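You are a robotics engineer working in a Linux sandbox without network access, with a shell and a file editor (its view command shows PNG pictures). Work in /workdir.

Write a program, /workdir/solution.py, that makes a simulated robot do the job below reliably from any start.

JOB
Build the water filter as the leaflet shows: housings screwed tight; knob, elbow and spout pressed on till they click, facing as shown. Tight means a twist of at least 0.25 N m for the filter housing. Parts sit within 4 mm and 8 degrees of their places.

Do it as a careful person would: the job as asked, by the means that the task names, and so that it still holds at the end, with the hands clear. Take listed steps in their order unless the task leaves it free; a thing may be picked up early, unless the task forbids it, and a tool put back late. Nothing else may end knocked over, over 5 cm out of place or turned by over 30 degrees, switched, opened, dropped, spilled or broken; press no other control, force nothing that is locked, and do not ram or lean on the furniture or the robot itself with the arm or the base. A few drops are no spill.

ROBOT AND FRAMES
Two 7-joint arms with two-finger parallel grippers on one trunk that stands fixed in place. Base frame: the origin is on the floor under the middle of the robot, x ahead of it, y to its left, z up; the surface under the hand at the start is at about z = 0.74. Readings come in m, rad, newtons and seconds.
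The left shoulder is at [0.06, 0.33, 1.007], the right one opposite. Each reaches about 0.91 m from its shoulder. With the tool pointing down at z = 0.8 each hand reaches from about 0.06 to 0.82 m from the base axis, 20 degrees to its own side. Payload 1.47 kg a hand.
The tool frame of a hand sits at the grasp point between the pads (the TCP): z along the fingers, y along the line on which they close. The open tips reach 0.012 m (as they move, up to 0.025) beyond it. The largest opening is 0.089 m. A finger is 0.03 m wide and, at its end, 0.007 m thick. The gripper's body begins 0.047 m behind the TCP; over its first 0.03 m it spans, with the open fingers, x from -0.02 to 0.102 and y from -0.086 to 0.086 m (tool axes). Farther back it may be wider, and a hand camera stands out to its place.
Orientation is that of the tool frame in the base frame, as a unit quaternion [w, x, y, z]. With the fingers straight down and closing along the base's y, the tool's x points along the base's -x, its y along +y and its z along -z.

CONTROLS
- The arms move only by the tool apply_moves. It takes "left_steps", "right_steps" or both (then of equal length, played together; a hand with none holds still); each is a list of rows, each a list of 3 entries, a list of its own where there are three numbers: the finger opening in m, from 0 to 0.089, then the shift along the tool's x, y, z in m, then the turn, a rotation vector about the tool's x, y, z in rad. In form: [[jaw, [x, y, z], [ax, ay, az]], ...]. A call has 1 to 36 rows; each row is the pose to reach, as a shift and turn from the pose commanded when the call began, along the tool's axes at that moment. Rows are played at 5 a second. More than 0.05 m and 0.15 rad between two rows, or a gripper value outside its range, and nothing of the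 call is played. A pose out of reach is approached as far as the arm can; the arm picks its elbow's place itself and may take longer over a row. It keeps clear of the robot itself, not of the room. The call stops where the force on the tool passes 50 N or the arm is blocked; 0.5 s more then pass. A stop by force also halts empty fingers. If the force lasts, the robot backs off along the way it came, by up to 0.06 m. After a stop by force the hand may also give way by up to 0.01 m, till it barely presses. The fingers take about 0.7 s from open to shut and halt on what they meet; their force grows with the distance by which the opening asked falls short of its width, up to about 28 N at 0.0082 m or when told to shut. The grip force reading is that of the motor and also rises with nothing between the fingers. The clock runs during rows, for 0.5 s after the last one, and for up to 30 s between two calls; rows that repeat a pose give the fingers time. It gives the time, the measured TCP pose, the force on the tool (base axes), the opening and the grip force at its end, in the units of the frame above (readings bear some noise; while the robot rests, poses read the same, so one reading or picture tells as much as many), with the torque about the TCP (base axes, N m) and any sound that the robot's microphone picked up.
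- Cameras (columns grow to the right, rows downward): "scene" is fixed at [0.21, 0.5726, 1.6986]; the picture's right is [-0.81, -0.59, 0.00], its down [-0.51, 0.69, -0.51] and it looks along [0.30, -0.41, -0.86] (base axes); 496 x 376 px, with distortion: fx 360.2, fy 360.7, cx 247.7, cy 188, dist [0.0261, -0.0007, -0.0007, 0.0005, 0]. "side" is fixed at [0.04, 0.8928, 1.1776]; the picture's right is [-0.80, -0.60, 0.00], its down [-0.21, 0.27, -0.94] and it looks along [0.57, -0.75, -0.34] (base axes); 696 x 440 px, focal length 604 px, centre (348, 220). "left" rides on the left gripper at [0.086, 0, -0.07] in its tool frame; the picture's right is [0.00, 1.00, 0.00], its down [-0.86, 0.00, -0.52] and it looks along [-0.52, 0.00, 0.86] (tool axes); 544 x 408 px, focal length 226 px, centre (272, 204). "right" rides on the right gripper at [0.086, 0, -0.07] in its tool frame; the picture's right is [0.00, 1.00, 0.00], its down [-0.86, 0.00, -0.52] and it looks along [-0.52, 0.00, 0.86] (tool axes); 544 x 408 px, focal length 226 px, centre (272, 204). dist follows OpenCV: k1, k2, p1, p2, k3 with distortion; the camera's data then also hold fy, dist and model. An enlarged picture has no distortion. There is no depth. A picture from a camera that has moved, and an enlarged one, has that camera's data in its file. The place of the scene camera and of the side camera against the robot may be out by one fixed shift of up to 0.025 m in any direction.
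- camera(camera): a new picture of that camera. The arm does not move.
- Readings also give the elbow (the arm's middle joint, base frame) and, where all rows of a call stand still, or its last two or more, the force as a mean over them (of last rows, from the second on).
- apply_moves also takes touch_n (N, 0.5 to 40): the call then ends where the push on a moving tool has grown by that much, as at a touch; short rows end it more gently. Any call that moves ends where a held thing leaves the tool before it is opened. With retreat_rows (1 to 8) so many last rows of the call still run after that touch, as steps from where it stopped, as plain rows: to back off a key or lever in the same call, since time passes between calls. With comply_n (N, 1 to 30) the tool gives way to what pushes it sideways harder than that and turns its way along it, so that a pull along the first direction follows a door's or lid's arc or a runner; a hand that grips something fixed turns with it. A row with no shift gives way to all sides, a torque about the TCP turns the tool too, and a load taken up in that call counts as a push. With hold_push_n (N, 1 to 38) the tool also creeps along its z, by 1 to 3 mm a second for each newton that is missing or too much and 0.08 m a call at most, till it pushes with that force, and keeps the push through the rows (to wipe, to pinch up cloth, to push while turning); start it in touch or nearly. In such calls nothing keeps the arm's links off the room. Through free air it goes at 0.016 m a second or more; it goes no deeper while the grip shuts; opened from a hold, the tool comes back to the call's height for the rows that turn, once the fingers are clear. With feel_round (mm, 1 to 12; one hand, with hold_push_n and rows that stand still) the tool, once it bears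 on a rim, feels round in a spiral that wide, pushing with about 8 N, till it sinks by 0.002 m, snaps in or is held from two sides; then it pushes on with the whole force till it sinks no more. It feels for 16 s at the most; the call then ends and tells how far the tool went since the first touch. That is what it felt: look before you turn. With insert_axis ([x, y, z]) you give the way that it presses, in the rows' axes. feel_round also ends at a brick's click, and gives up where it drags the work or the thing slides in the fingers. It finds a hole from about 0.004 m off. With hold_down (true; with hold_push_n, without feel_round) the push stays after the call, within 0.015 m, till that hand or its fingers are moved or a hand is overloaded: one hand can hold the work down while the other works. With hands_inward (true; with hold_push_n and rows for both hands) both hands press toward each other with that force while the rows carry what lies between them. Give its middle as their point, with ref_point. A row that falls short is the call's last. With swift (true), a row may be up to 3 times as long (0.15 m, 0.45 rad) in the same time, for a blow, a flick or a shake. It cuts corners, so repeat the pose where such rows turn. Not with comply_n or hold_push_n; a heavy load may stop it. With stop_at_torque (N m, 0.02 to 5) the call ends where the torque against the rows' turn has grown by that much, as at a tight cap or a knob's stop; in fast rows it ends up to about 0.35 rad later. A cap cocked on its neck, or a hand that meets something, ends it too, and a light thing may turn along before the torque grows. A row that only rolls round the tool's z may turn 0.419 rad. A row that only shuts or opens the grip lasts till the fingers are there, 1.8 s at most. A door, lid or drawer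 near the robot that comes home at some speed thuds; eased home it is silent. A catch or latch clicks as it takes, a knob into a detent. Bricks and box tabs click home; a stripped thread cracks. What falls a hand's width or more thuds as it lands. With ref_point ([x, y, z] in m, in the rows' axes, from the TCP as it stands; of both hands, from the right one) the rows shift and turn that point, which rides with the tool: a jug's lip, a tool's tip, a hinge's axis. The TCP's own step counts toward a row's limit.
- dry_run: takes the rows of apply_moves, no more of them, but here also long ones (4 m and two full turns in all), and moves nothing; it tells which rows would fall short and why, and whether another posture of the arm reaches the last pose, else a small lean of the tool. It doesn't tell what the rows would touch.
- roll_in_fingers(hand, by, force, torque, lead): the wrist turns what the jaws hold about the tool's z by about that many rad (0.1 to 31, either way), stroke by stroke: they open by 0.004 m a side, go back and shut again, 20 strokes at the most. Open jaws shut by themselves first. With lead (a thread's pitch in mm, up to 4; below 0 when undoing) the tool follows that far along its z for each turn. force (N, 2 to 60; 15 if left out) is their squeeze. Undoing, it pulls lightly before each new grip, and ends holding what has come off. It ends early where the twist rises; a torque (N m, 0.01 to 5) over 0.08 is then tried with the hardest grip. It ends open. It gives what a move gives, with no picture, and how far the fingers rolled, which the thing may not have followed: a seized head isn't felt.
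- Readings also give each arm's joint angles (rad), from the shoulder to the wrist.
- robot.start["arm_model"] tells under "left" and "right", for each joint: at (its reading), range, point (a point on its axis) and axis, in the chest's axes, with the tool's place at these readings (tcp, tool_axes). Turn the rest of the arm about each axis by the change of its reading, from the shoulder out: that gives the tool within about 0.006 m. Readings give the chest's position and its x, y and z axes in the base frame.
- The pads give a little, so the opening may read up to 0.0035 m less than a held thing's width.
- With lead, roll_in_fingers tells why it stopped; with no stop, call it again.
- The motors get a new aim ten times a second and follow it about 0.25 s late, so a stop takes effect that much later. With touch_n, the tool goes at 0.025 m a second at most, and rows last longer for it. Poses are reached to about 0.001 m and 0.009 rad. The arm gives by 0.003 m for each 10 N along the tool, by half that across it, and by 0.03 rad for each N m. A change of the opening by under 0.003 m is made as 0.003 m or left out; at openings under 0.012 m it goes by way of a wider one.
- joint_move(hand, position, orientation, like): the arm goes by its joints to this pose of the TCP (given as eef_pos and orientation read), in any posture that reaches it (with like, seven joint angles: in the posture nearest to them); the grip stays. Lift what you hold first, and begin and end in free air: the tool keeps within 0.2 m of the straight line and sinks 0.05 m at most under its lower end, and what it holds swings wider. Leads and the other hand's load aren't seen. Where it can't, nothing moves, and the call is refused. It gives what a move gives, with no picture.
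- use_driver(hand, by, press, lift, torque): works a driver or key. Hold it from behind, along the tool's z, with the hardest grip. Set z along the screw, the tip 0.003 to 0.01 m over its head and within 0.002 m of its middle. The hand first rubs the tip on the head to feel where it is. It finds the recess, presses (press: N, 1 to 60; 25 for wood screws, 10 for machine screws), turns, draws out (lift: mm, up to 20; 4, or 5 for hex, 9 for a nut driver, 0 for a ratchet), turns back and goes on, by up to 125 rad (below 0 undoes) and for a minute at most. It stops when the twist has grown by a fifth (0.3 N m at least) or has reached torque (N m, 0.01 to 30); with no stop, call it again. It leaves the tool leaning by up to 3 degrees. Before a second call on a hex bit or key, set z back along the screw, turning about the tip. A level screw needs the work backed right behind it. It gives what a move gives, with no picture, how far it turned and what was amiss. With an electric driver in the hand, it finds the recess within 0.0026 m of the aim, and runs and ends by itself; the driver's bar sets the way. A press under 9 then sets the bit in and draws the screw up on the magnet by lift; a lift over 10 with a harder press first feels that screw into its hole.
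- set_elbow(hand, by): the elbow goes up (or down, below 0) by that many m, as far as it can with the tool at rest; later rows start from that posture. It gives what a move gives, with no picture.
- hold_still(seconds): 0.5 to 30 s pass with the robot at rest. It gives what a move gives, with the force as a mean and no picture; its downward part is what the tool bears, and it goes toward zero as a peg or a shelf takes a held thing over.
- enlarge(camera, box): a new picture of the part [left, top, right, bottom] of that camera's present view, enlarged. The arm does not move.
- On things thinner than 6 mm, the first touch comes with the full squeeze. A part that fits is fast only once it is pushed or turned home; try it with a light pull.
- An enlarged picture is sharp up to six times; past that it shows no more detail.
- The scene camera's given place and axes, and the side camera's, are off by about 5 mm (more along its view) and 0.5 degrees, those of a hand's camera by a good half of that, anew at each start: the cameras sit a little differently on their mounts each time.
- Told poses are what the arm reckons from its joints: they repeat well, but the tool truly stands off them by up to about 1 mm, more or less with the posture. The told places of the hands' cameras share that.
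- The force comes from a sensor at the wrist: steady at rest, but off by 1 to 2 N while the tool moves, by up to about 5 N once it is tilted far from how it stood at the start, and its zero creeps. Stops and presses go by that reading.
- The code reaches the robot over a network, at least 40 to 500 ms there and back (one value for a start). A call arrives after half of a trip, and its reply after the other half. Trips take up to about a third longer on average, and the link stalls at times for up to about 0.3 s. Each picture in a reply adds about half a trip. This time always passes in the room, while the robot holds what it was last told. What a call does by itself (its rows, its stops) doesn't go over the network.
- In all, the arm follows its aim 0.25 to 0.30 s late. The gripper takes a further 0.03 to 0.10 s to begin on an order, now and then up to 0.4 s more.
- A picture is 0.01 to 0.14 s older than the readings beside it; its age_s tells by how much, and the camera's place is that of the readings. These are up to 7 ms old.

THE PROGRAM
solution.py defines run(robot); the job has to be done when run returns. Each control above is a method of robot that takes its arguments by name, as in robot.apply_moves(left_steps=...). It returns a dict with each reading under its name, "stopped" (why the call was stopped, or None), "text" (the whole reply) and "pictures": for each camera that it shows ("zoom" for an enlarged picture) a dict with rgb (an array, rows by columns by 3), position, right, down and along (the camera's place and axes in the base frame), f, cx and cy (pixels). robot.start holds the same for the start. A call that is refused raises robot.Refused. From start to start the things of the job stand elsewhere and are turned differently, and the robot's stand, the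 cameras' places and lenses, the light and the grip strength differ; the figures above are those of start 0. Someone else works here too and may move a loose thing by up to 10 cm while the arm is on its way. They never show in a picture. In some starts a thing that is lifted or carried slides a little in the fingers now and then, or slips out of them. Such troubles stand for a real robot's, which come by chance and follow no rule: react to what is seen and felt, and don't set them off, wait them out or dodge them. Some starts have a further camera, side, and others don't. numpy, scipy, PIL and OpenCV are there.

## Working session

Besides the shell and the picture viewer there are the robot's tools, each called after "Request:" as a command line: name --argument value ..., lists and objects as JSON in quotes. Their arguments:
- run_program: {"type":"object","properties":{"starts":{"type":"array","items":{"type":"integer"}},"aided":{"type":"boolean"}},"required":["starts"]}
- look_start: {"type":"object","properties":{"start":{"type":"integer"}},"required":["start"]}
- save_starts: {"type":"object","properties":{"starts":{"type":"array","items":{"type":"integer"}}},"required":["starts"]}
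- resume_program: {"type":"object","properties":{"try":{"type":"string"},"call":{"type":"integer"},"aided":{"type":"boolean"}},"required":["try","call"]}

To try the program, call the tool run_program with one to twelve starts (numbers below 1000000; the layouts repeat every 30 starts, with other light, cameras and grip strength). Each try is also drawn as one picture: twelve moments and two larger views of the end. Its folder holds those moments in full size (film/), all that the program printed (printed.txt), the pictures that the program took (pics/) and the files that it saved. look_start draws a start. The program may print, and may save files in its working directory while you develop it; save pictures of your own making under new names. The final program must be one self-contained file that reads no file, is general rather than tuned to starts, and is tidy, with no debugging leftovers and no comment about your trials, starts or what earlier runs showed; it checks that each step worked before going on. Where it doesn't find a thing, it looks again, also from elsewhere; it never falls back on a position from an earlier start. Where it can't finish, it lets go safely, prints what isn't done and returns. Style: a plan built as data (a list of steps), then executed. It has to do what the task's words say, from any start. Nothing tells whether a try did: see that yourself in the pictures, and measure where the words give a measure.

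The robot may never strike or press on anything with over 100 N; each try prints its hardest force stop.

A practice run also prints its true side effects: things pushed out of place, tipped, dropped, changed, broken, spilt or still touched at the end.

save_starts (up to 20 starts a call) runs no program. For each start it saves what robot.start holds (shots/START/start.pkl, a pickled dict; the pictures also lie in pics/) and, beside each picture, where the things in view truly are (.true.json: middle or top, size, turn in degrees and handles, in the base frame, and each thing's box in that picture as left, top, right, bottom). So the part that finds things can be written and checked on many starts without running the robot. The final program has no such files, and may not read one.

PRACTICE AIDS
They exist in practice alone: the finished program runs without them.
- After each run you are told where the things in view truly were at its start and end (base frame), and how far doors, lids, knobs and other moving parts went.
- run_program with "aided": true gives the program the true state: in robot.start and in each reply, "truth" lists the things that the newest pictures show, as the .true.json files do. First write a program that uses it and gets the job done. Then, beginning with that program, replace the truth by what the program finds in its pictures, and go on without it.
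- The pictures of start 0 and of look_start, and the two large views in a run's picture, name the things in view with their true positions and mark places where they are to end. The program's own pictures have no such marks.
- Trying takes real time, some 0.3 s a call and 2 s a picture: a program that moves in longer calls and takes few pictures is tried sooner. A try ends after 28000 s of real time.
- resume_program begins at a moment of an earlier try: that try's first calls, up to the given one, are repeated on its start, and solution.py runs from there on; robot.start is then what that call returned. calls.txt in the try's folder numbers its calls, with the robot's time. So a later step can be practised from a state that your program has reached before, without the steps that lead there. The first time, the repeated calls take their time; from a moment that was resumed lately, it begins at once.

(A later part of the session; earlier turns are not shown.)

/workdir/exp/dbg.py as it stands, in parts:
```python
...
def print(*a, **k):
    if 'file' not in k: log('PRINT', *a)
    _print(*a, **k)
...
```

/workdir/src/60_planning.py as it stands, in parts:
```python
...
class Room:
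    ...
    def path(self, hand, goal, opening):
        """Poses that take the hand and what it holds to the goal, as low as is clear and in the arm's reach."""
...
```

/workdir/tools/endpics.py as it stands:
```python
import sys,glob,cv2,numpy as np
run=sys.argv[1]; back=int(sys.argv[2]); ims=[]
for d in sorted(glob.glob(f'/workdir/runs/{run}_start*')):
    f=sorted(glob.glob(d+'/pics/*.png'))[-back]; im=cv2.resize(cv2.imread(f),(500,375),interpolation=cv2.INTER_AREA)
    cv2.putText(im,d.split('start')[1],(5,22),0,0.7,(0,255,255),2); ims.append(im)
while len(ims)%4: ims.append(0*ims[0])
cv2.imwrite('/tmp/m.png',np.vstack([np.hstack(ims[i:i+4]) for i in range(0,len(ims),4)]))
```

Request:
run_program --starts '[500,501,502,503,504,505,506,507,508,509,510,511]'

```text
start 500: the program ran to its end; ended at 1485 s after 782 calls; force stops 0; side effects: none; picture: runs/034_start500/film.png
truly, at the start (base frame, m): sealing ring middle [0.691, 0.117, 0.762], turned -89.0 degrees; white cartridge middle [0.405, 0.346, 0.777], turned 107.0 degrees; end plug middle [0.721, 0.459, 0.749], turned 38.0 degrees; sealing ring middle [0.692, 0.032, 0.762], turned -89.0 degrees; black cartridge middle [0.313, 0.334, 0.777], turned -113.0 degrees; end plug middle [0.701, 0.369, 0.749], turned 127.0 degrees; sealing ring middle [0.693, -0.053, 0.762], turned -89.0 degrees; blue cartridge middle [0.486, 0.307, 0.777], turned -75.0 degrees; end plug middle [0.602, 0.474, 0.749], turned -165.0 degrees; drip cup middle [0.635, 0.289, 0.75], turned -25.0 degrees; drip grate middle [0.856, 0.403, 0.747], turned -165.0 degrees; filter housing middle [0.364, -0.274, 0.767], turned 92.0 degrees; filter housing middle [0.467, -0.337, 0.767], turned -96.0 degrees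; filter housing middle [0.533, -0.195, 0.767], turned -9.0 degrees; tap knob middle [0.804, -0.303, 0.749], turned 13.0 degrees; inlet elbow middle [0.441, -0.083, 0.748], turned -125.0 degrees
truly, at the end (base frame, m): sealing ring middle [0.59, 0.17, 0.774], turned -165.0 degrees; white cartridge middle [0.59, 0.171, 0.809], turned 92.0 degrees; end plug middle [0.59, 0.001, 0.847], turned -7.0 degrees; sealing ring middle [0.59, 0.001, 0.774], turned 180.0 degrees; black cartridge middle [0.59, 0.085, 0.809], turned -69.0 degrees; end plug middle [0.59, 0.171, 0.847], turned 112.0 degrees; sealing ring middle [0.59, 0.085, 0.774], turned -133.0 degrees; blue cartridge middle [0.59, 0.001, 0.809], turned -104.0 degrees; end plug middle [0.59, 0.085, 0.847], turned 149.0 degrees; drip cup middle [0.531, -0.079, 0.782], turned -88.0 degrees; drip grate middle [0.532, -0.08, 0.793], turned -180.0 degrees; filter housing middle [0.59, 0.085, 0.825], turned -142.0 degrees; filter housing middle [0.59, 0.17, 0.825], turned -125.0 degrees; filter housing middle [0.59, 0.0, 0.825], turned 155.0 degrees; tap knob middle [0.519, 0.001, 0.786], turned 29.0 degrees; inlet elbow middle [0.519, 0.196, 0.795], turned -91.0 degrees
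spout pressed into the outlet: the spout does not come free
spout pressed into the outlet: the spout does not come free
The water filter is built.

start 501: the program ran to its end; ended at 1761 s after 861 calls; force stops 0; side effects: none; picture: runs/034_start501/film.png
truly, at the start (base frame, m): sealing ring middle [0.72, 0.118, 0.762], turned -89.0 degrees; white cartridge middle [0.619, 0.421, 0.777], turned -88.0 degrees; end plug middle [0.352, 0.274, 0.749], turned 53.0 degrees; sealing ring middle [0.722, 0.033, 0.762], turned -89.0 degrees; black cartridge middle [0.525, 0.325, 0.777], turned -177.0 degrees; end plug middle [0.826, 0.259, 0.749], turned 35.0 degrees; sealing ring middle [0.723, -0.052, 0.762], turned -89.0 degrees; blue cartridge middle [0.67, 0.3, 0.777], turned -88.0 degrees; end plug middle [0.549, 0.392, 0.749], turned -94.0 degrees; drip cup middle [0.489, 0.257, 0.75], turned 89.0 degrees; drip grate middle [0.735, 0.285, 0.747], turned -99.0 degrees; filter housing middle [0.298, -0.309, 0.767], turned 110.0 degrees; filter housing middle [0.417, -0.231, 0.767], turned -89.0 degrees; filter housing middle [0.562, -0.444, 0.767], turned 175.0 degrees; tap knob middle [0.569, -0.269, 0.749], turned 153.0 degrees; inlet elbow middle [0.72, -0.163, 0.748], turned -101.0 degrees
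truly, at the end (base frame, m): sealing ring middle [0.59, 0.119, 0.774], turned -173.0 degrees; white cartridge middle [0.591, 0.118, 0.809], turned -119.0 degrees; end plug middle [0.591, 0.034, 0.847], turned 67.0 degrees; sealing ring middle [0.589, 0.034, 0.774], turned 137.0 degrees; black cartridge middle [0.59, 0.034, 0.809], turned 153.0 degrees; end plug middle [0.59, -0.051, 0.847], turned 19.0 degrees; sealing ring middle [0.591, -0.051, 0.774], turned -31.0 degrees; blue cartridge middle [0.59, -0.051, 0.809], turned -134.0 degrees; end plug middle [0.591, 0.118, 0.847], turned -125.0 degrees; drip cup middle [0.529, -0.131, 0.782], turned 74.0 degrees; drip grate middle [0.53, -0.131, 0.793], turned -144.0 degrees; filter housing middle [0.59, -0.051, 0.825], turned -83.0 degrees; filter housing middle [0.59, 0.119, 0.825], turned -111.0 degrees; filter housing middle [0.59, 0.034, 0.825], turned -37.0 degrees; tap knob middle [0.519, -0.051, 0.786], turned -102.0 degrees; inlet elbow middle [0.52, 0.144, 0.795], turned -91.0 degrees
spout pressed into the outlet: the spout does not come free
The water filter is built.

start 502: the program ran to its end; ended at 1539 s after 840 calls; force stops 0; side effects: none; picture: runs/034_start502/film.png
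truly, at the start (base frame, m): sealing ring middle [0.694, 0.069, 0.762], turned -90.0 degrees; white cartridge middle [0.439, 0.087, 0.777], turned 133.0 degrees; end plug middle [0.645, 0.176, 0.749], turned 44.0 degrees; sealing ring middle [0.694, -0.016, 0.762], turned -90.0 degrees; black cartridge middle [0.594, 0.331, 0.777], turned -87.0 degrees; end plug middle [0.654, 0.418, 0.749], turned 141.0 degrees; sealing ring middle [0.695, -0.101, 0.762], turned -90.0 degrees; blue cartridge middle [0.685, 0.285, 0.777], turned 108.0 degrees; end plug middle [0.394, 0.324, 0.749], turned 93.0 degrees; drip cup middle [0.721, 0.208, 0.75], turned 105.0 degrees; drip grate middle [0.538, 0.213, 0.747], turned -35.0 degrees; filter housing middle [0.389, -0.408, 0.767], turned -150.0 degrees; filter housing middle [0.404, -0.205, 0.767], turned 42.0 degrees; filter housing middle [0.499, -0.552, 0.767], turned 23.0 degrees; tap knob middle [0.695, -0.535, 0.749], turned -153.0 degrees; inlet elbow middle [0.633, -0.315, 0.76], turned 70.0 degrees
truly, at the end (base frame, m): sealing ring middle [0.589, -0.015, 0.774], turned -30.0 degrees; white cartridge middle [0.589, 0.07, 0.809], turned 133.0 degrees; end plug middle [0.589, 0.071, 0.847], turned -1.0 degrees; sealing ring middle [0.59, -0.1, 0.774], turned -130.0 degrees; black cartridge middle [0.589, -0.015, 0.809], turned -118.0 degrees; end plug middle [0.59, -0.015, 0.847], turned 111.0 degrees; sealing ring middle [0.589, 0.07, 0.774], turned -134.0 degrees; blue cartridge middle [0.589, -0.1, 0.809], turned -13.0 degrees; end plug middle [0.589, -0.1, 0.847], turned 153.0 degrees; drip cup middle [0.53, -0.18, 0.782], turned 60.0 degrees; drip grate middle [0.53, -0.18, 0.793], turned -140.0 degrees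; filter housing middle [0.589, -0.015, 0.825], turned -142.0 degrees; filter housing middle [0.589, -0.1, 0.825], turned -96.0 degrees; filter housing middle [0.589, 0.07, 0.825], turned -141.0 degrees; tap knob middle [0.518, -0.1, 0.786], turned 78.0 degrees; inlet elbow middle [0.519, 0.095, 0.795], turned -93.0 degrees
knob pressed onto the valve: the tap knob slipped out of the fingers
The water filter is built.

start 503: the program ran to its end; ended at 2047 s after 1013 calls; force stops 0; side effects: none; picture: runs/034_start503/film.png
truly, at the start (base frame, m): sealing ring middle [0.735, 0.132, 0.762], turned -88.0 degrees; white cartridge middle [0.459, 0.472, 0.777], turned -150.0 degrees; end plug middle [0.749, 0.36, 0.749], turned -36.0 degrees; sealing ring middle [0.738, 0.047, 0.762], turned -88.0 degrees; black cartridge middle [0.375, 0.511, 0.777], turned -43.0 degrees; end plug middle [0.392, 0.159, 0.749], turned -27.0 degrees; sealing ring middle [0.741, -0.038, 0.762], turned -88.0 degrees; blue cartridge middle [0.41, 0.341, 0.777], turned 45.0 degrees; end plug middle [0.715, 0.418, 0.749], turned -175.0 degrees; drip cup middle [0.663, 0.339, 0.75], turned 94.0 degrees; drip grate middle [0.63, 0.428, 0.747], turned -106.0 degrees; filter housing middle [0.432, -0.154, 0.767], turned 32.0 degrees; filter housing middle [0.481, -0.322, 0.767], turned -164.0 degrees; filter housing middle [0.652, -0.336, 0.767], turned -176.0 degrees; tap knob middle [0.766, -0.195, 0.749], turned -75.0 degrees; inlet elbow middle [0.43, -0.259, 0.748], turned 102.0 degrees
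truly, at the end (base frame, m): sealing ring middle [0.591, 0.22, 0.774], turned 0.0 degrees; white cartridge middle [0.59, 0.219, 0.809], turned 179.0 degrees; end plug middle [0.588, 0.05, 0.847], turned -70.0 degrees; sealing ring middle [0.59, 0.134, 0.774], turned 164.0 degrees; black cartridge middle [0.589, 0.134, 0.809], turned 60.0 degrees; end plug middle [0.59, 0.219, 0.847], turned -13.0 degrees; sealing ring middle [0.588, 0.05, 0.774], turned -76.0 degrees; blue cartridge middle [0.588, 0.049, 0.809], turned 14.0 degrees; end plug middle [0.589, 0.134, 0.847], turned 171.0 degrees; drip cup middle [0.528, -0.03, 0.782], turned 51.0 degrees; drip grate middle [0.527, -0.029, 0.793], turned -166.0 degrees; filter housing middle [0.59, 0.219, 0.825], turned -126.0 degrees; filter housing middle [0.588, 0.049, 0.825], turned 38.0 degrees; filter housing middle [0.589, 0.134, 0.825], turned 25.0 degrees; tap knob middle [0.517, 0.05, 0.786], turned 6.0 degrees; inlet elbow middle [0.519, 0.245, 0.795], turned -91.0 degrees
black cartridge into the middle neck: the black cartridge slipped out of the fingers
elbow pressed into the inlet: the inlet elbow slipped out of the fingers
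spout pressed into the outlet: the spout faces the wrong way
spout pressed into the outlet: the spout faces the wrong way
The water filter is built.

start 504: the program ran to its end; ended at 1704 s after 791 calls; force stops 0; side effects: none; picture: runs/034_start504/film.png
truly, at the start (base frame, m): sealing ring middle [0.719, 0.074, 0.762], turned -87.0 degrees; white cartridge middle [0.713, 0.367, 0.777], turned -10.0 degrees; end plug middle [0.366, 0.208, 0.749], turned -95.0 degrees; sealing ring middle [0.723, -0.011, 0.762], turned -87.0 degrees; black cartridge middle [0.531, 0.362, 0.777], turned -88.0 degrees; end plug middle [0.501, 0.166, 0.749], turned 162.0 degrees; sealing ring middle [0.727, -0.096, 0.762], turned -87.0 degrees; blue cartridge middle [0.644, 0.308, 0.777], turned -92.0 degrees; end plug middle [0.555, 0.2, 0.749], turned -64.0 degrees; drip cup middle [0.596, 0.45, 0.75], turned 107.0 degrees; drip grate middle [0.671, 0.201, 0.747], turned 32.0 degrees; filter housing middle [0.648, -0.494, 0.767], turned -7.0 degrees; filter housing middle [0.456, -0.354, 0.767], turned -123.0 degrees; filter housing middle [0.484, -0.474, 0.767], turned -29.0 degrees; tap knob middle [0.706, -0.194, 0.749], turned -89.0 degrees; inlet elbow middle [0.529, -0.552, 0.748], turned -148.0 degrees
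truly, at the end (base frame, m): sealing ring middle [0.589, 0.07, 0.774], turned -43.0 degrees; white cartridge middle [0.59, 0.07, 0.809], turned -39.0 degrees; end plug middle [0.59, -0.1, 0.847], turned -5.0 degrees; sealing ring middle [0.59, -0.014, 0.774], turned -179.0 degrees; black cartridge middle [0.59, -0.015, 0.809], turned -118.0 degrees; end plug middle [0.59, 0.07, 0.847], turned 162.0 degrees; sealing ring middle [0.591, -0.099, 0.774], turned -151.0 degrees; blue cartridge middle [0.59, -0.1, 0.809], turned 148.0 degrees; end plug middle [0.59, -0.015, 0.847], turned -79.0 degrees; drip cup middle [0.531, -0.18, 0.782], turned 60.0 degrees; drip grate middle [0.531, -0.181, 0.793], turned -72.0 degrees; filter housing middle [0.59, -0.099, 0.825], turned -94.0 degrees; filter housing middle [0.59, 0.071, 0.825], turned -146.0 degrees; filter housing middle [0.59, -0.014, 0.825], turned -25.0 degrees; tap knob middle [0.519, -0.099, 0.786], turned -58.0 degrees; inlet elbow middle [0.519, 0.096, 0.795], turned -90.0 degrees
The water filter is built.

start 505: the program ran to its end; ended at 1808 s after 860 calls; force stops 0; side effects: none; picture: runs/034_start505/film.png
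truly, at the start (base frame, m): sealing ring middle [0.71, 0.228, 0.762], turned -93.0 degrees; white cartridge middle [0.443, 0.435, 0.777], turned -163.0 degrees; end plug middle [0.703, 0.335, 0.749], turned 51.0 degrees; sealing ring middle [0.706, 0.143, 0.762], turned -93.0 degrees; black cartridge middle [0.697, 0.608, 0.777], turned 0.0 degrees; end plug middle [0.648, 0.473, 0.749], turned -143.0 degrees; sealing ring middle [0.702, 0.058, 0.762], turned -93.0 degrees; blue cartridge middle [0.346, 0.361, 0.777], turned 29.0 degrees; end plug middle [0.452, 0.584, 0.749], turned -107.0 degrees; drip cup middle [0.871, 0.427, 0.75], turned -128.0 degrees; drip grate middle [0.607, 0.391, 0.747], turned 176.0 degrees; filter housing middle [0.386, -0.026, 0.767], turned -45.0 degrees; filter housing middle [0.463, -0.329, 0.767], turned -84.0 degrees; filter housing middle [0.637, -0.317, 0.767], turned 57.0 degrees; tap knob middle [0.522, -0.055, 0.749], turned 2.0 degrees; inlet elbow middle [0.57, -0.128, 0.748], turned -75.0 degrees
truly, at the end (base frame, m): sealing ring middle [0.589, 0.27, 0.774], turned -148.0 degrees; white cartridge middle [0.589, 0.27, 0.809], turned 165.0 degrees; end plug middle [0.589, 0.269, 0.847], turned 36.0 degrees; sealing ring middle [0.59, 0.185, 0.774], turned -149.0 degrees; black cartridge middle [0.589, 0.185, 0.809], turned -1.0 degrees; end plug middle [0.589, 0.185, 0.847], turned -175.0 degrees; sealing ring middle [0.588, 0.1, 0.774], turned 168.0 degrees; blue cartridge middle [0.588, 0.099, 0.809], turned 59.0 degrees; end plug middle [0.588, 0.099, 0.847], turned -168.0 degrees; drip cup middle [0.528, 0.021, 0.782], turned -103.0 degrees; drip grate middle [0.528, 0.021, 0.793], turned 97.0 degrees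; filter housing middle [0.59, 0.269, 0.825], turned 110.0 degrees; filter housing middle [0.589, 0.184, 0.825], turned -86.0 degrees; filter housing middle [0.588, 0.099, 0.825], turned -114.0 degrees; tap knob middle [0.517, 0.1, 0.786], turned 31.0 degrees; inlet elbow middle [0.519, 0.295, 0.795], turned -90.0 degrees
spout pressed into the outlet: the spout faces the wrong way
The water filter is built.

start 506: the program ran to its end; ended at 2114 s after 948 calls; force stops 0; side effects: none; picture: runs/034_start506/film.png
truly, at the start (base frame, m): sealing ring middle [0.711, 0.122, 0.762], turned -91.0 degrees; white cartridge middle [0.766, 0.304, 0.777], turned 1.0 degrees; end plug middle [0.585, 0.286, 0.749], turned -142.0 degrees; sealing ring middle [0.71, 0.037, 0.762], turned -91.0 degrees; black cartridge middle [0.509, 0.457, 0.777], turned -108.0 degrees; end plug middle [0.412, 0.377, 0.749], turned 165.0 degrees; sealing ring middle [0.709, -0.048, 0.762], turned -91.0 degrees; blue cartridge middle [0.687, 0.203, 0.777], turned 34.0 degrees; end plug middle [0.479, 0.349, 0.749], turned 103.0 degrees; drip cup middle [0.368, 0.112, 0.75], turned 76.0 degrees; drip grate middle [0.677, 0.34, 0.747], turned 56.0 degrees; filter housing middle [0.522, -0.237, 0.767], turned -105.0 degrees; filter housing middle [0.413, -0.359, 0.767], turned -164.0 degrees; filter housing middle [0.686, -0.431, 0.767], turned -11.0 degrees; tap knob middle [0.448, 0.023, 0.749], turned 144.0 degrees; inlet elbow middle [0.623, -0.139, 0.748], turned 0.0 degrees
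truly, at the end (base frame, m): sealing ring middle [0.588, 0.17, 0.774], turned 163.0 degrees; white cartridge middle [0.588, 0.169, 0.809], turned 31.0 degrees; end plug middle [0.588, 0.169, 0.847], turned 158.0 degrees; sealing ring middle [0.588, -0.001, 0.774], turned 148.0 degrees; black cartridge middle [0.588, 0.084, 0.809], turned -152.0 degrees; end plug middle [0.587, -0.001, 0.847], turned 130.0 degrees; sealing ring middle [0.588, 0.084, 0.774], turned -124.0 degrees; blue cartridge middle [0.587, -0.001, 0.809], turned 22.0 degrees; end plug middle [0.587, 0.084, 0.847], turned 73.0 degrees; drip cup middle [0.527, -0.08, 0.782], turned 90.0 degrees; drip grate middle [0.526, -0.08, 0.793], turned 13.0 degrees; filter housing middle [0.589, 0.169, 0.825], turned -127.0 degrees; filter housing middle [0.588, -0.001, 0.825], turned 24.0 degrees; filter housing middle [0.588, 0.084, 0.825], turned -11.0 degrees; tap knob middle [0.517, 0.0, 0.786], turned 173.0 degrees; inlet elbow middle [0.518, 0.196, 0.795], turned -91.0 degrees
housing screwed onto the middle neck: the filter housing is not where it was
spout pressed into the outlet: the spout faces the wrong way
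The water filter is built.

start 507: the program ran to its end; ended at 1481 s after 798 calls; force stops 0; side effects: none; picture: runs/034_start507/film.png
truly, at the start (base frame, m): sealing ring middle [0.712, 0.205, 0.762], turned -87.0 degrees; white cartridge middle [0.595, 0.537, 0.777], turned -102.0 degrees; end plug middle [0.352, 0.457, 0.749], turned -32.0 degrees; sealing ring middle [0.717, 0.121, 0.762], turned -87.0 degrees; black cartridge middle [0.431, 0.288, 0.777], turned -160.0 degrees; end plug middle [0.638, 0.38, 0.749], turned 141.0 degrees; sealing ring middle [0.722, 0.036, 0.762], turned -87.0 degrees; blue cartridge middle [0.479, 0.567, 0.777], turned 10.0 degrees; end plug middle [0.443, 0.41, 0.749], turned -33.0 degrees; drip cup middle [0.719, 0.331, 0.75], turned -36.0 degrees; drip grate middle [0.692, 0.483, 0.747], turned -25.0 degrees; filter housing middle [0.369, 0.033, 0.767], turned -43.0 degrees; filter housing middle [0.606, -0.288, 0.767], turned -76.0 degrees; filter housing middle [0.759, -0.148, 0.767], turned 88.0 degrees; tap knob middle [0.42, 0.164, 0.749], turned -160.0 degrees; inlet elbow middle [0.546, -0.207, 0.748], turned -106.0 degrees
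truly, at the end (base frame, m): sealing ring middle [0.589, 0.27, 0.774], turned 147.0 degrees; white cartridge middle [0.589, 0.27, 0.809], turned -132.0 degrees; end plug middle [0.589, 0.101, 0.847], turned -78.0 degrees; sealing ring middle [0.59, 0.185, 0.774], turned 149.0 degrees; black cartridge middle [0.589, 0.186, 0.809], turned -160.0 degrees; end plug middle [0.589, 0.27, 0.847], turned 111.0 degrees; sealing ring middle [0.59, 0.1, 0.774], turned 147.0 degrees; blue cartridge middle [0.589, 0.101, 0.809], turned -50.0 degrees; end plug middle [0.589, 0.186, 0.847], turned -63.0 degrees; drip cup middle [0.528, 0.021, 0.782], turned -66.0 degrees; drip grate middle [0.528, 0.02, 0.793], turned -70.0 degrees; filter housing middle [0.59, 0.271, 0.825], turned -115.0 degrees; filter housing middle [0.589, 0.186, 0.825], turned -112.0 degrees; filter housing middle [0.589, 0.101, 0.825], turned -111.0 degrees; tap knob middle [0.518, 0.101, 0.786], turned 35.0 degrees; inlet elbow middle [0.518, 0.296, 0.795], turned -89.0 degrees
The water filter is built.

start 508: the program ran to its end; ended at 1366 s after 734 calls; force stops 0; side effects: none; picture: runs/034_start508/film.png
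truly, at the start (base frame, m): sealing ring middle [0.708, 0.247, 0.762], turned -86.0 degrees; white cartridge middle [0.357, 0.302, 0.777], turned 178.0 degrees; end plug middle [0.593, 0.606, 0.749], turned -74.0 degrees; sealing ring middle [0.715, 0.163, 0.762], turned -86.0 degrees; black cartridge middle [0.353, 0.361, 0.777], turned 55.0 degrees; end plug middle [0.587, 0.385, 0.749], turned 76.0 degrees; sealing ring middle [0.721, 0.078, 0.762], turned -86.0 degrees; blue cartridge middle [0.622, 0.496, 0.777], turned 10.0 degrees; end plug middle [0.684, 0.402, 0.749], turned -117.0 degrees; drip cup middle [0.415, 0.116, 0.75], turned 80.0 degrees; drip grate middle [0.513, 0.427, 0.747], turned 11.0 degrees; filter housing middle [0.352, -0.132, 0.767], turned 57.0 degrees; filter housing middle [0.609, -0.343, 0.767], turned 75.0 degrees; filter housing middle [0.342, -0.245, 0.767], turned 173.0 degrees; tap knob middle [0.532, -0.124, 0.749], turned 28.0 degrees; inlet elbow middle [0.67, -0.241, 0.759], turned -126.0 degrees
truly, at the end (base frame, m): sealing ring middle [0.59, 0.27, 0.774], turned 150.0 degrees; white cartridge middle [0.59, 0.269, 0.809], turned -106.0 degrees; end plug middle [0.589, 0.1, 0.847], turned -123.0 degrees; sealing ring middle [0.59, 0.186, 0.774], turned 151.0 degrees; black cartridge middle [0.59, 0.184, 0.809], turned 84.0 degrees; end plug middle [0.59, 0.269, 0.847], turned 33.0 degrees; sealing ring middle [0.588, 0.099, 0.774], turned -31.0 degrees; blue cartridge middle [0.589, 0.099, 0.809], turned -34.0 degrees; end plug middle [0.59, 0.184, 0.847], turned -132.0 degrees; drip cup middle [0.529, 0.019, 0.782], turned 79.0 degrees; drip grate middle [0.528, 0.018, 0.793], turned -64.0 degrees; filter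 housing middle [0.59, 0.27, 0.825], turned -111.0 degrees; filter housing middle [0.59, 0.185, 0.825], turned -96.0 degrees; filter housing middle [0.589, 0.1, 0.825], turned 108.0 degrees; tap knob middle [0.518, 0.1, 0.786], turned 58.0 degrees; inlet elbow middle [0.519, 0.295, 0.795], turned -88.0 degrees
The water filter is built.

start 509: the program ran to its end; ended at 1516 s after 815 calls; force stops 0; side effects: none; picture: runs/034_start509/film.png
truly, at the start (base frame, m): sealing ring middle [0.734, 0.215, 0.762], turned -90.0 degrees; white cartridge middle [0.566, 0.382, 0.777], turned -54.0 degrees; end plug middle [0.725, 0.348, 0.749], turned -81.0 degrees; sealing ring middle [0.734, 0.13, 0.762], turned -90.0 degrees; black cartridge middle [0.411, 0.144, 0.777], turned -20.0 degrees; end plug middle [0.811, 0.433, 0.749], turned -69.0 degrees; sealing ring middle [0.734, 0.045, 0.762], turned -90.0 degrees; blue cartridge middle [0.338, 0.378, 0.777], turned -34.0 degrees; end plug middle [0.466, 0.416, 0.749], turned 137.0 degrees; drip cup middle [0.641, 0.537, 0.75], turned -180.0 degrees; drip grate middle [0.541, 0.313, 0.747], turned -176.0 degrees; filter housing middle [0.349, -0.083, 0.767], turned 28.0 degrees; filter housing middle [0.601, -0.394, 0.767], turned 10.0 degrees; filter housing middle [0.349, -0.225, 0.767], turned 77.0 degrees; tap knob middle [0.522, -0.117, 0.749], turned 85.0 degrees; inlet elbow middle [0.657, -0.315, 0.748], turned 11.0 degrees
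truly, at the end (base frame, m): sealing ring middle [0.592, 0.22, 0.774], turned 177.0 degrees; white cartridge middle [0.591, 0.219, 0.809], turned -69.0 degrees; end plug middle [0.59, 0.219, 0.847], turned -66.0 degrees; sealing ring middle [0.59, 0.135, 0.774], turned -49.0 degrees; black cartridge middle [0.591, 0.135, 0.809], turned -6.0 degrees; end plug middle [0.591, 0.049, 0.847], turned -39.0 degrees; sealing ring middle [0.59, 0.051, 0.774], turned -30.0 degrees; blue cartridge middle [0.591, 0.049, 0.809], turned -18.0 degrees; end plug middle [0.59, 0.135, 0.847], turned 111.0 degrees; drip cup middle [0.53, -0.031, 0.782], turned 135.0 degrees; drip grate middle [0.53, -0.032, 0.793], turned -162.0 degrees; filter housing middle [0.591, 0.135, 0.825], turned 112.0 degrees; filter housing middle [0.59, 0.05, 0.825], turned 37.0 degrees; filter housing middle [0.591, 0.22, 0.825], turned -6.0 degrees; tap knob middle [0.519, 0.05, 0.786], turned -81.0 degrees; inlet elbow middle [0.521, 0.245, 0.795], turned -92.0 degrees
The water filter is built.

start 510: the program ran to its end; ended at 1614 s after 789 calls; force stops 0; side effects: none; picture: runs/034_start510/film.png
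truly, at the start (base frame, m): sealing ring middle [0.717, 0.11, 0.762], turned -94.0 degrees; white cartridge middle [0.474, 0.524, 0.777], turned 176.0 degrees; end plug middle [0.429, 0.314, 0.749], turned 124.0 degrees; sealing ring middle [0.711, 0.025, 0.762], turned -94.0 degrees; black cartridge middle [0.638, 0.265, 0.777], turned -27.0 degrees; end plug middle [0.43, 0.169, 0.749], turned 24.0 degrees; sealing ring middle [0.705, -0.06, 0.762], turned -94.0 degrees; blue cartridge middle [0.56, 0.388, 0.777], turned 143.0 degrees; end plug middle [0.752, 0.371, 0.749], turned -52.0 degrees; drip cup middle [0.831, 0.449, 0.75], turned 58.0 degrees; drip grate middle [0.601, 0.532, 0.747], turned 105.0 degrees; filter housing middle [0.525, -0.185, 0.789], turned -90.0 degrees; filter housing middle [0.351, -0.035, 0.767], turned 85.0 degrees; filter housing middle [0.329, -0.185, 0.767], turned -130.0 degrees; tap knob middle [0.765, -0.244, 0.749], turned 132.0 degrees; inlet elbow middle [0.449, -0.351, 0.748], turned -37.0 degrees
truly, at the end (base frame, m): sealing ring middle [0.59, 0.17, 0.774], turned 5.0 degrees; white cartridge middle [0.59, 0.169, 0.809], turned 132.0 degrees; end plug middle [0.589, 0.084, 0.847], turned 100.0 degrees; sealing ring middle [0.589, 0.0, 0.774], turned -10.0 degrees; black cartridge middle [0.59, 0.084, 0.809], turned -44.0 degrees; end plug middle [0.59, 0.169, 0.847], turned 39.0 degrees; sealing ring middle [0.59, 0.085, 0.774], turned -127.0 degrees; blue cartridge middle [0.59, 0.0, 0.809], turned 113.0 degrees; end plug middle [0.59, -0.001, 0.847], turned -53.0 degrees; drip cup middle [0.53, -0.081, 0.782], turned 28.0 degrees; drip grate middle [0.53, -0.082, 0.793], turned 45.0 degrees; filter housing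 middle [0.59, 0.17, 0.825], turned -87.0 degrees; filter housing middle [0.59, 0.085, 0.825], turned -141.0 degrees; filter housing middle [0.59, 0.0, 0.825], turned -52.0 degrees; tap knob middle [0.519, 0.0, 0.786], turned 147.0 degrees; inlet elbow middle [0.519, 0.195, 0.795], turned -90.0 degrees
The water filter is built.

start 511: the program ran to its end; ended at 1500 s after 738 calls; force stops 0; side effects: none; picture: runs/034_start511/film.png
truly, at the start (base frame, m): sealing ring middle [0.743, 0.065, 0.762], turned -91.0 degrees; white cartridge middle [0.347, 0.234, 0.777], turned -57.0 degrees; end plug middle [0.693, 0.209, 0.749], turned -163.0 degrees; sealing ring middle [0.742, -0.02, 0.762], turned -91.0 degrees; black cartridge middle [0.752, 0.295, 0.777], turned -139.0 degrees; end plug middle [0.633, 0.396, 0.749], turned -72.0 degrees; sealing ring middle [0.742, -0.105, 0.762], turned -91.0 degrees; blue cartridge middle [0.453, 0.379, 0.777], turned 69.0 degrees; end plug middle [0.608, 0.204, 0.749], turned 66.0 degrees; drip cup middle [0.534, 0.303, 0.75], turned -17.0 degrees; drip grate middle [0.526, 0.2, 0.747], turned -97.0 degrees; filter housing middle [0.551, -0.514, 0.767], turned 179.0 degrees; filter housing middle [0.304, -0.363, 0.767], turned -90.0 degrees; filter housing middle [0.418, -0.343, 0.767], turned -81.0 degrees; tap knob middle [0.712, -0.227, 0.749], turned 21.0 degrees; inlet elbow middle [0.426, -0.076, 0.748], turned -66.0 degrees
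truly, at the end (base frame, m): sealing ring middle [0.59, 0.07, 0.774], turned 167.0 degrees; white cartridge middle [0.591, 0.07, 0.809], turned 17.0 degrees; end plug middle [0.59, -0.015, 0.847], turned -178.0 degrees; sealing ring middle [0.589, -0.1, 0.774], turned -13.0 degrees; black cartridge middle [0.59, -0.016, 0.809], turned -139.0 degrees; end plug middle [0.589, -0.1, 0.847], turned -147.0 degrees; sealing ring middle [0.589, -0.015, 0.774], turned -167.0 degrees; blue cartridge middle [0.589, -0.1, 0.809], turned -51.0 degrees; end plug middle [0.591, 0.07, 0.847], turned 82.0 degrees; drip cup middle [0.528, -0.179, 0.782], turned -59.0 degrees; drip grate middle [0.528, -0.179, 0.793], turned 157.0 degrees; filter housing middle [0.59, 0.07, 0.825], turned -140.0 degrees; filter housing middle [0.589, -0.1, 0.825], turned -97.0 degrees; filter housing middle [0.59, -0.015, 0.825], turned -143.0 degrees; tap knob middle [0.518, -0.1, 0.786], turned 52.0 degrees; inlet elbow middle [0.52, 0.095, 0.795], turned -90.0 degrees
The water filter is built.
```

```bash
cd /workdir && python3 tools/endpics.py 034 4; md5sum solution.py runs/034_start511/solution.py; grep -n "open(\|pickle\|truth\|TODO\|debug" solution.py | head
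```

```text
f266393143adaac61355fddf8cbf3e2a  solution.py
f266393143adaac61355fddf8cbf3e2a  runs/034_start511/solution.py
```

View /tmp/m.png

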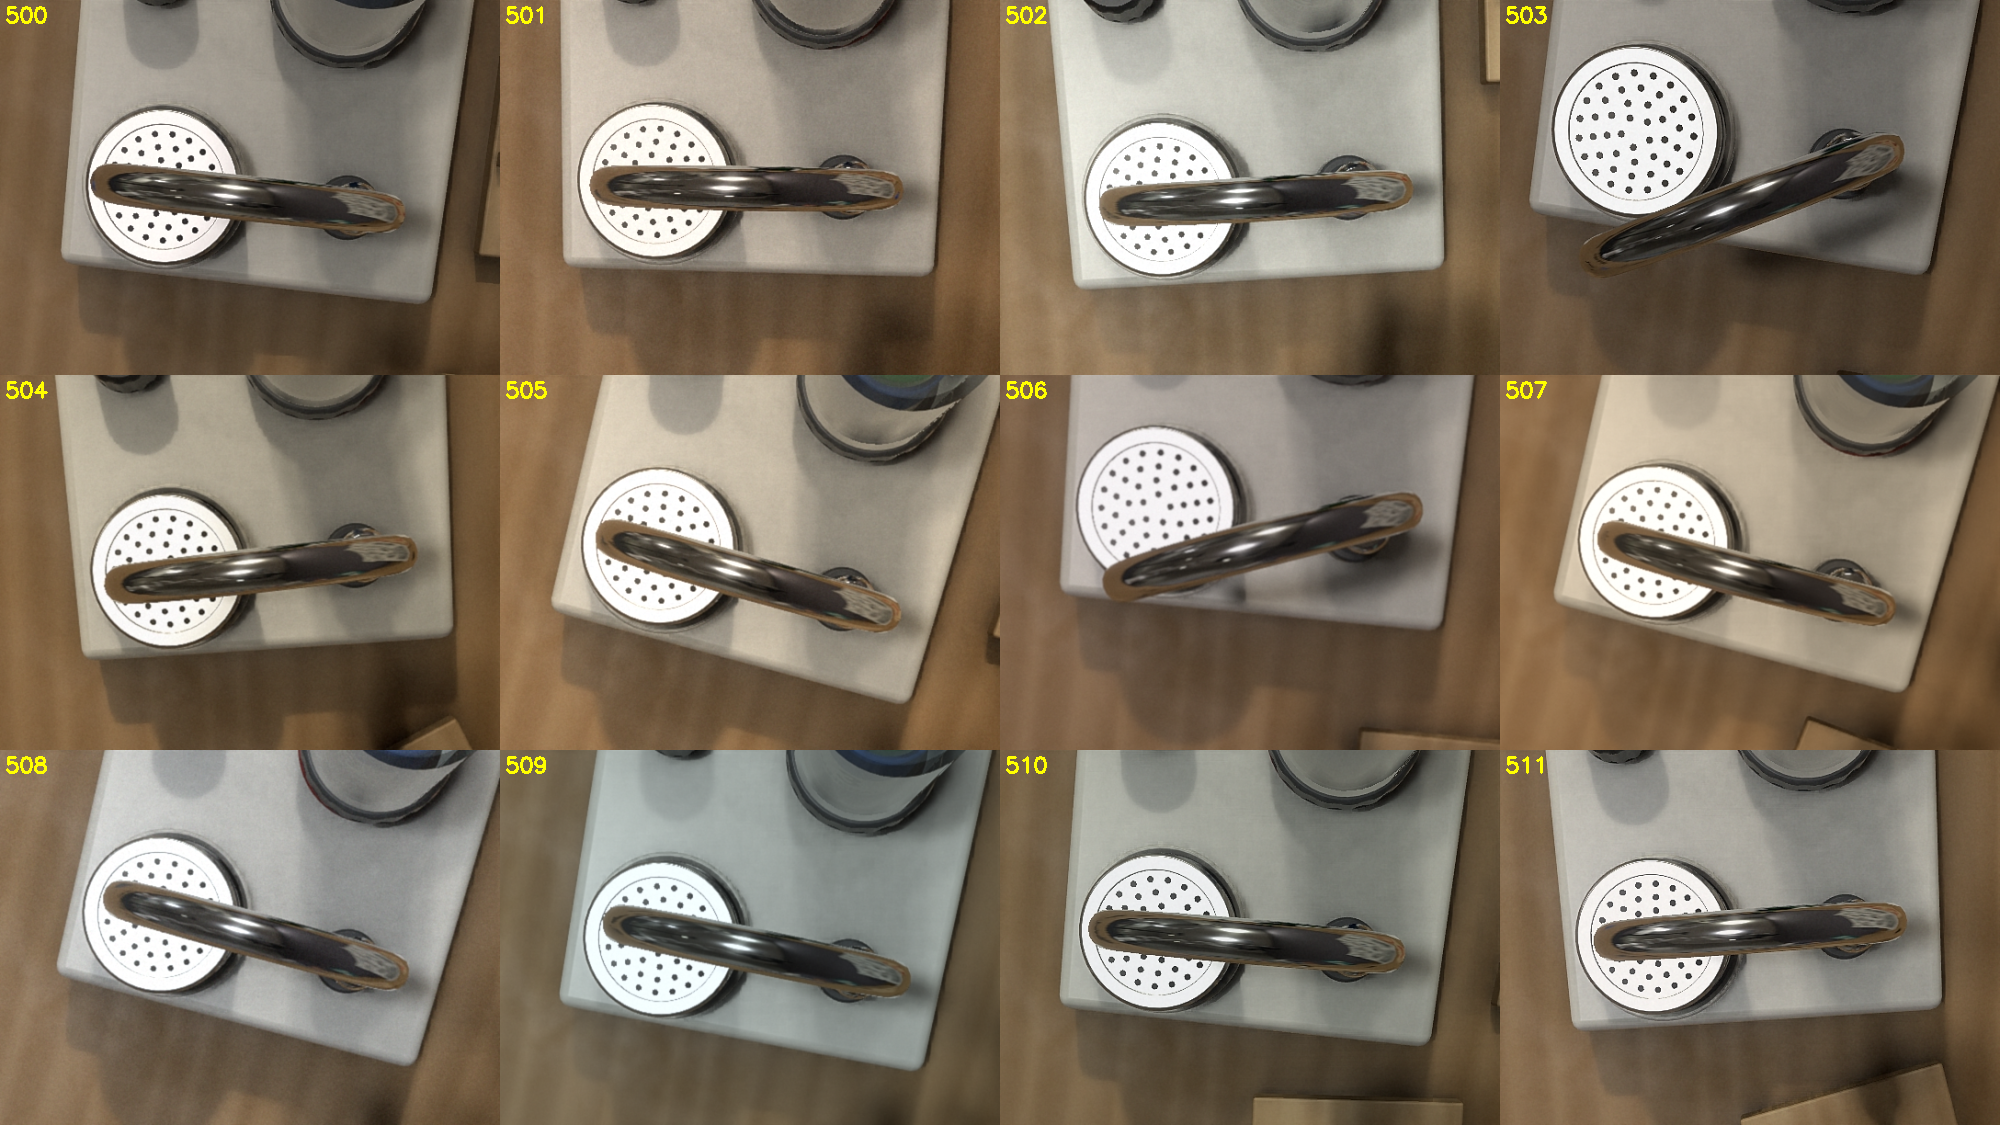

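```bash
cd /workdir && python3 - <<'E'
import glob,cv2,os,numpy as np
rows=[]
for n in (503,506):
    fs=sorted(glob.glob(f'runs/034_start{n}/pics/*.png'),key=lambda f:int(os.path.basename(f).split('_')[0]))
    print([os.path.basename(f) for f in fs[-12:]])
    ims=[]
    for f in fs[-4:]:
        im=cv2.resize(cv2.imread(f),(500,375),interpolation=cv2.INTER_AREA); cv2.putText(im,f'{n} '+os.path.basename(f)[:-9],(5,22),0,0.7,(0,255,255),2); ims.append(im)
    rows.append(np.hstack(ims))
cv2.imwrite('/tmp/m.png',np.vstack(rows))
for d in sorted(glob.glob('runs/034_*')): print(d[-3:],max(int(os.path.basename(f).split('_')[0]) for f in glob.glob(d+'/pics/*.png')),end='; ')
E
```

```text
['969_zoom.png', '986_zoom.png', '1004_zoom.png', '1008_zoom.png', '1013_zoom.png', '1018_zoom.png', '1030_zoom.png', '1049_zoom.png', '1068_zoom.png', '1071_zoom.png', '1074_zoom.png', '1077_zoom.png']
['901_zoom.png', '917_zoom.png', '937_zoom.png', '941_zoom.png', '946_zoom.png', '951_zoom.png', '963_zoom.png', '982_zoom.png', '1002_zoom.png', '1005_zoom.png', '1008_zoom.png', '1011_zoom.png']
500 837; 501 920; 502 895; 503 1077; 504 852; 505 920; 506 1011; 507 853; 508 788; 509 872; 510 848; 511 795; 
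```

View /tmp/m.png

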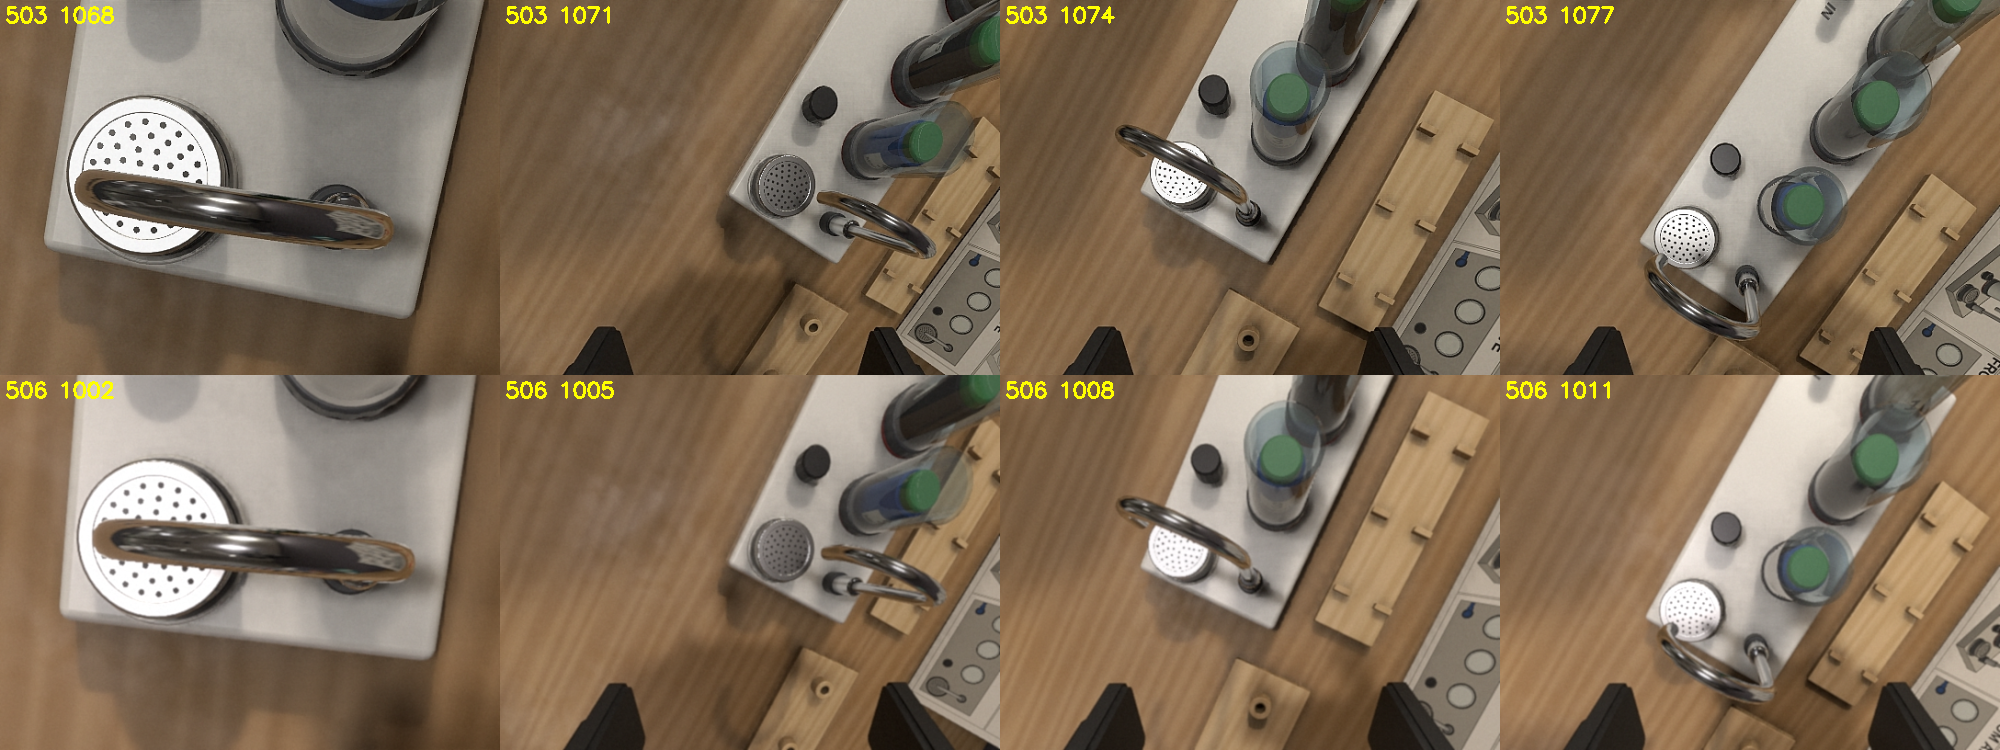

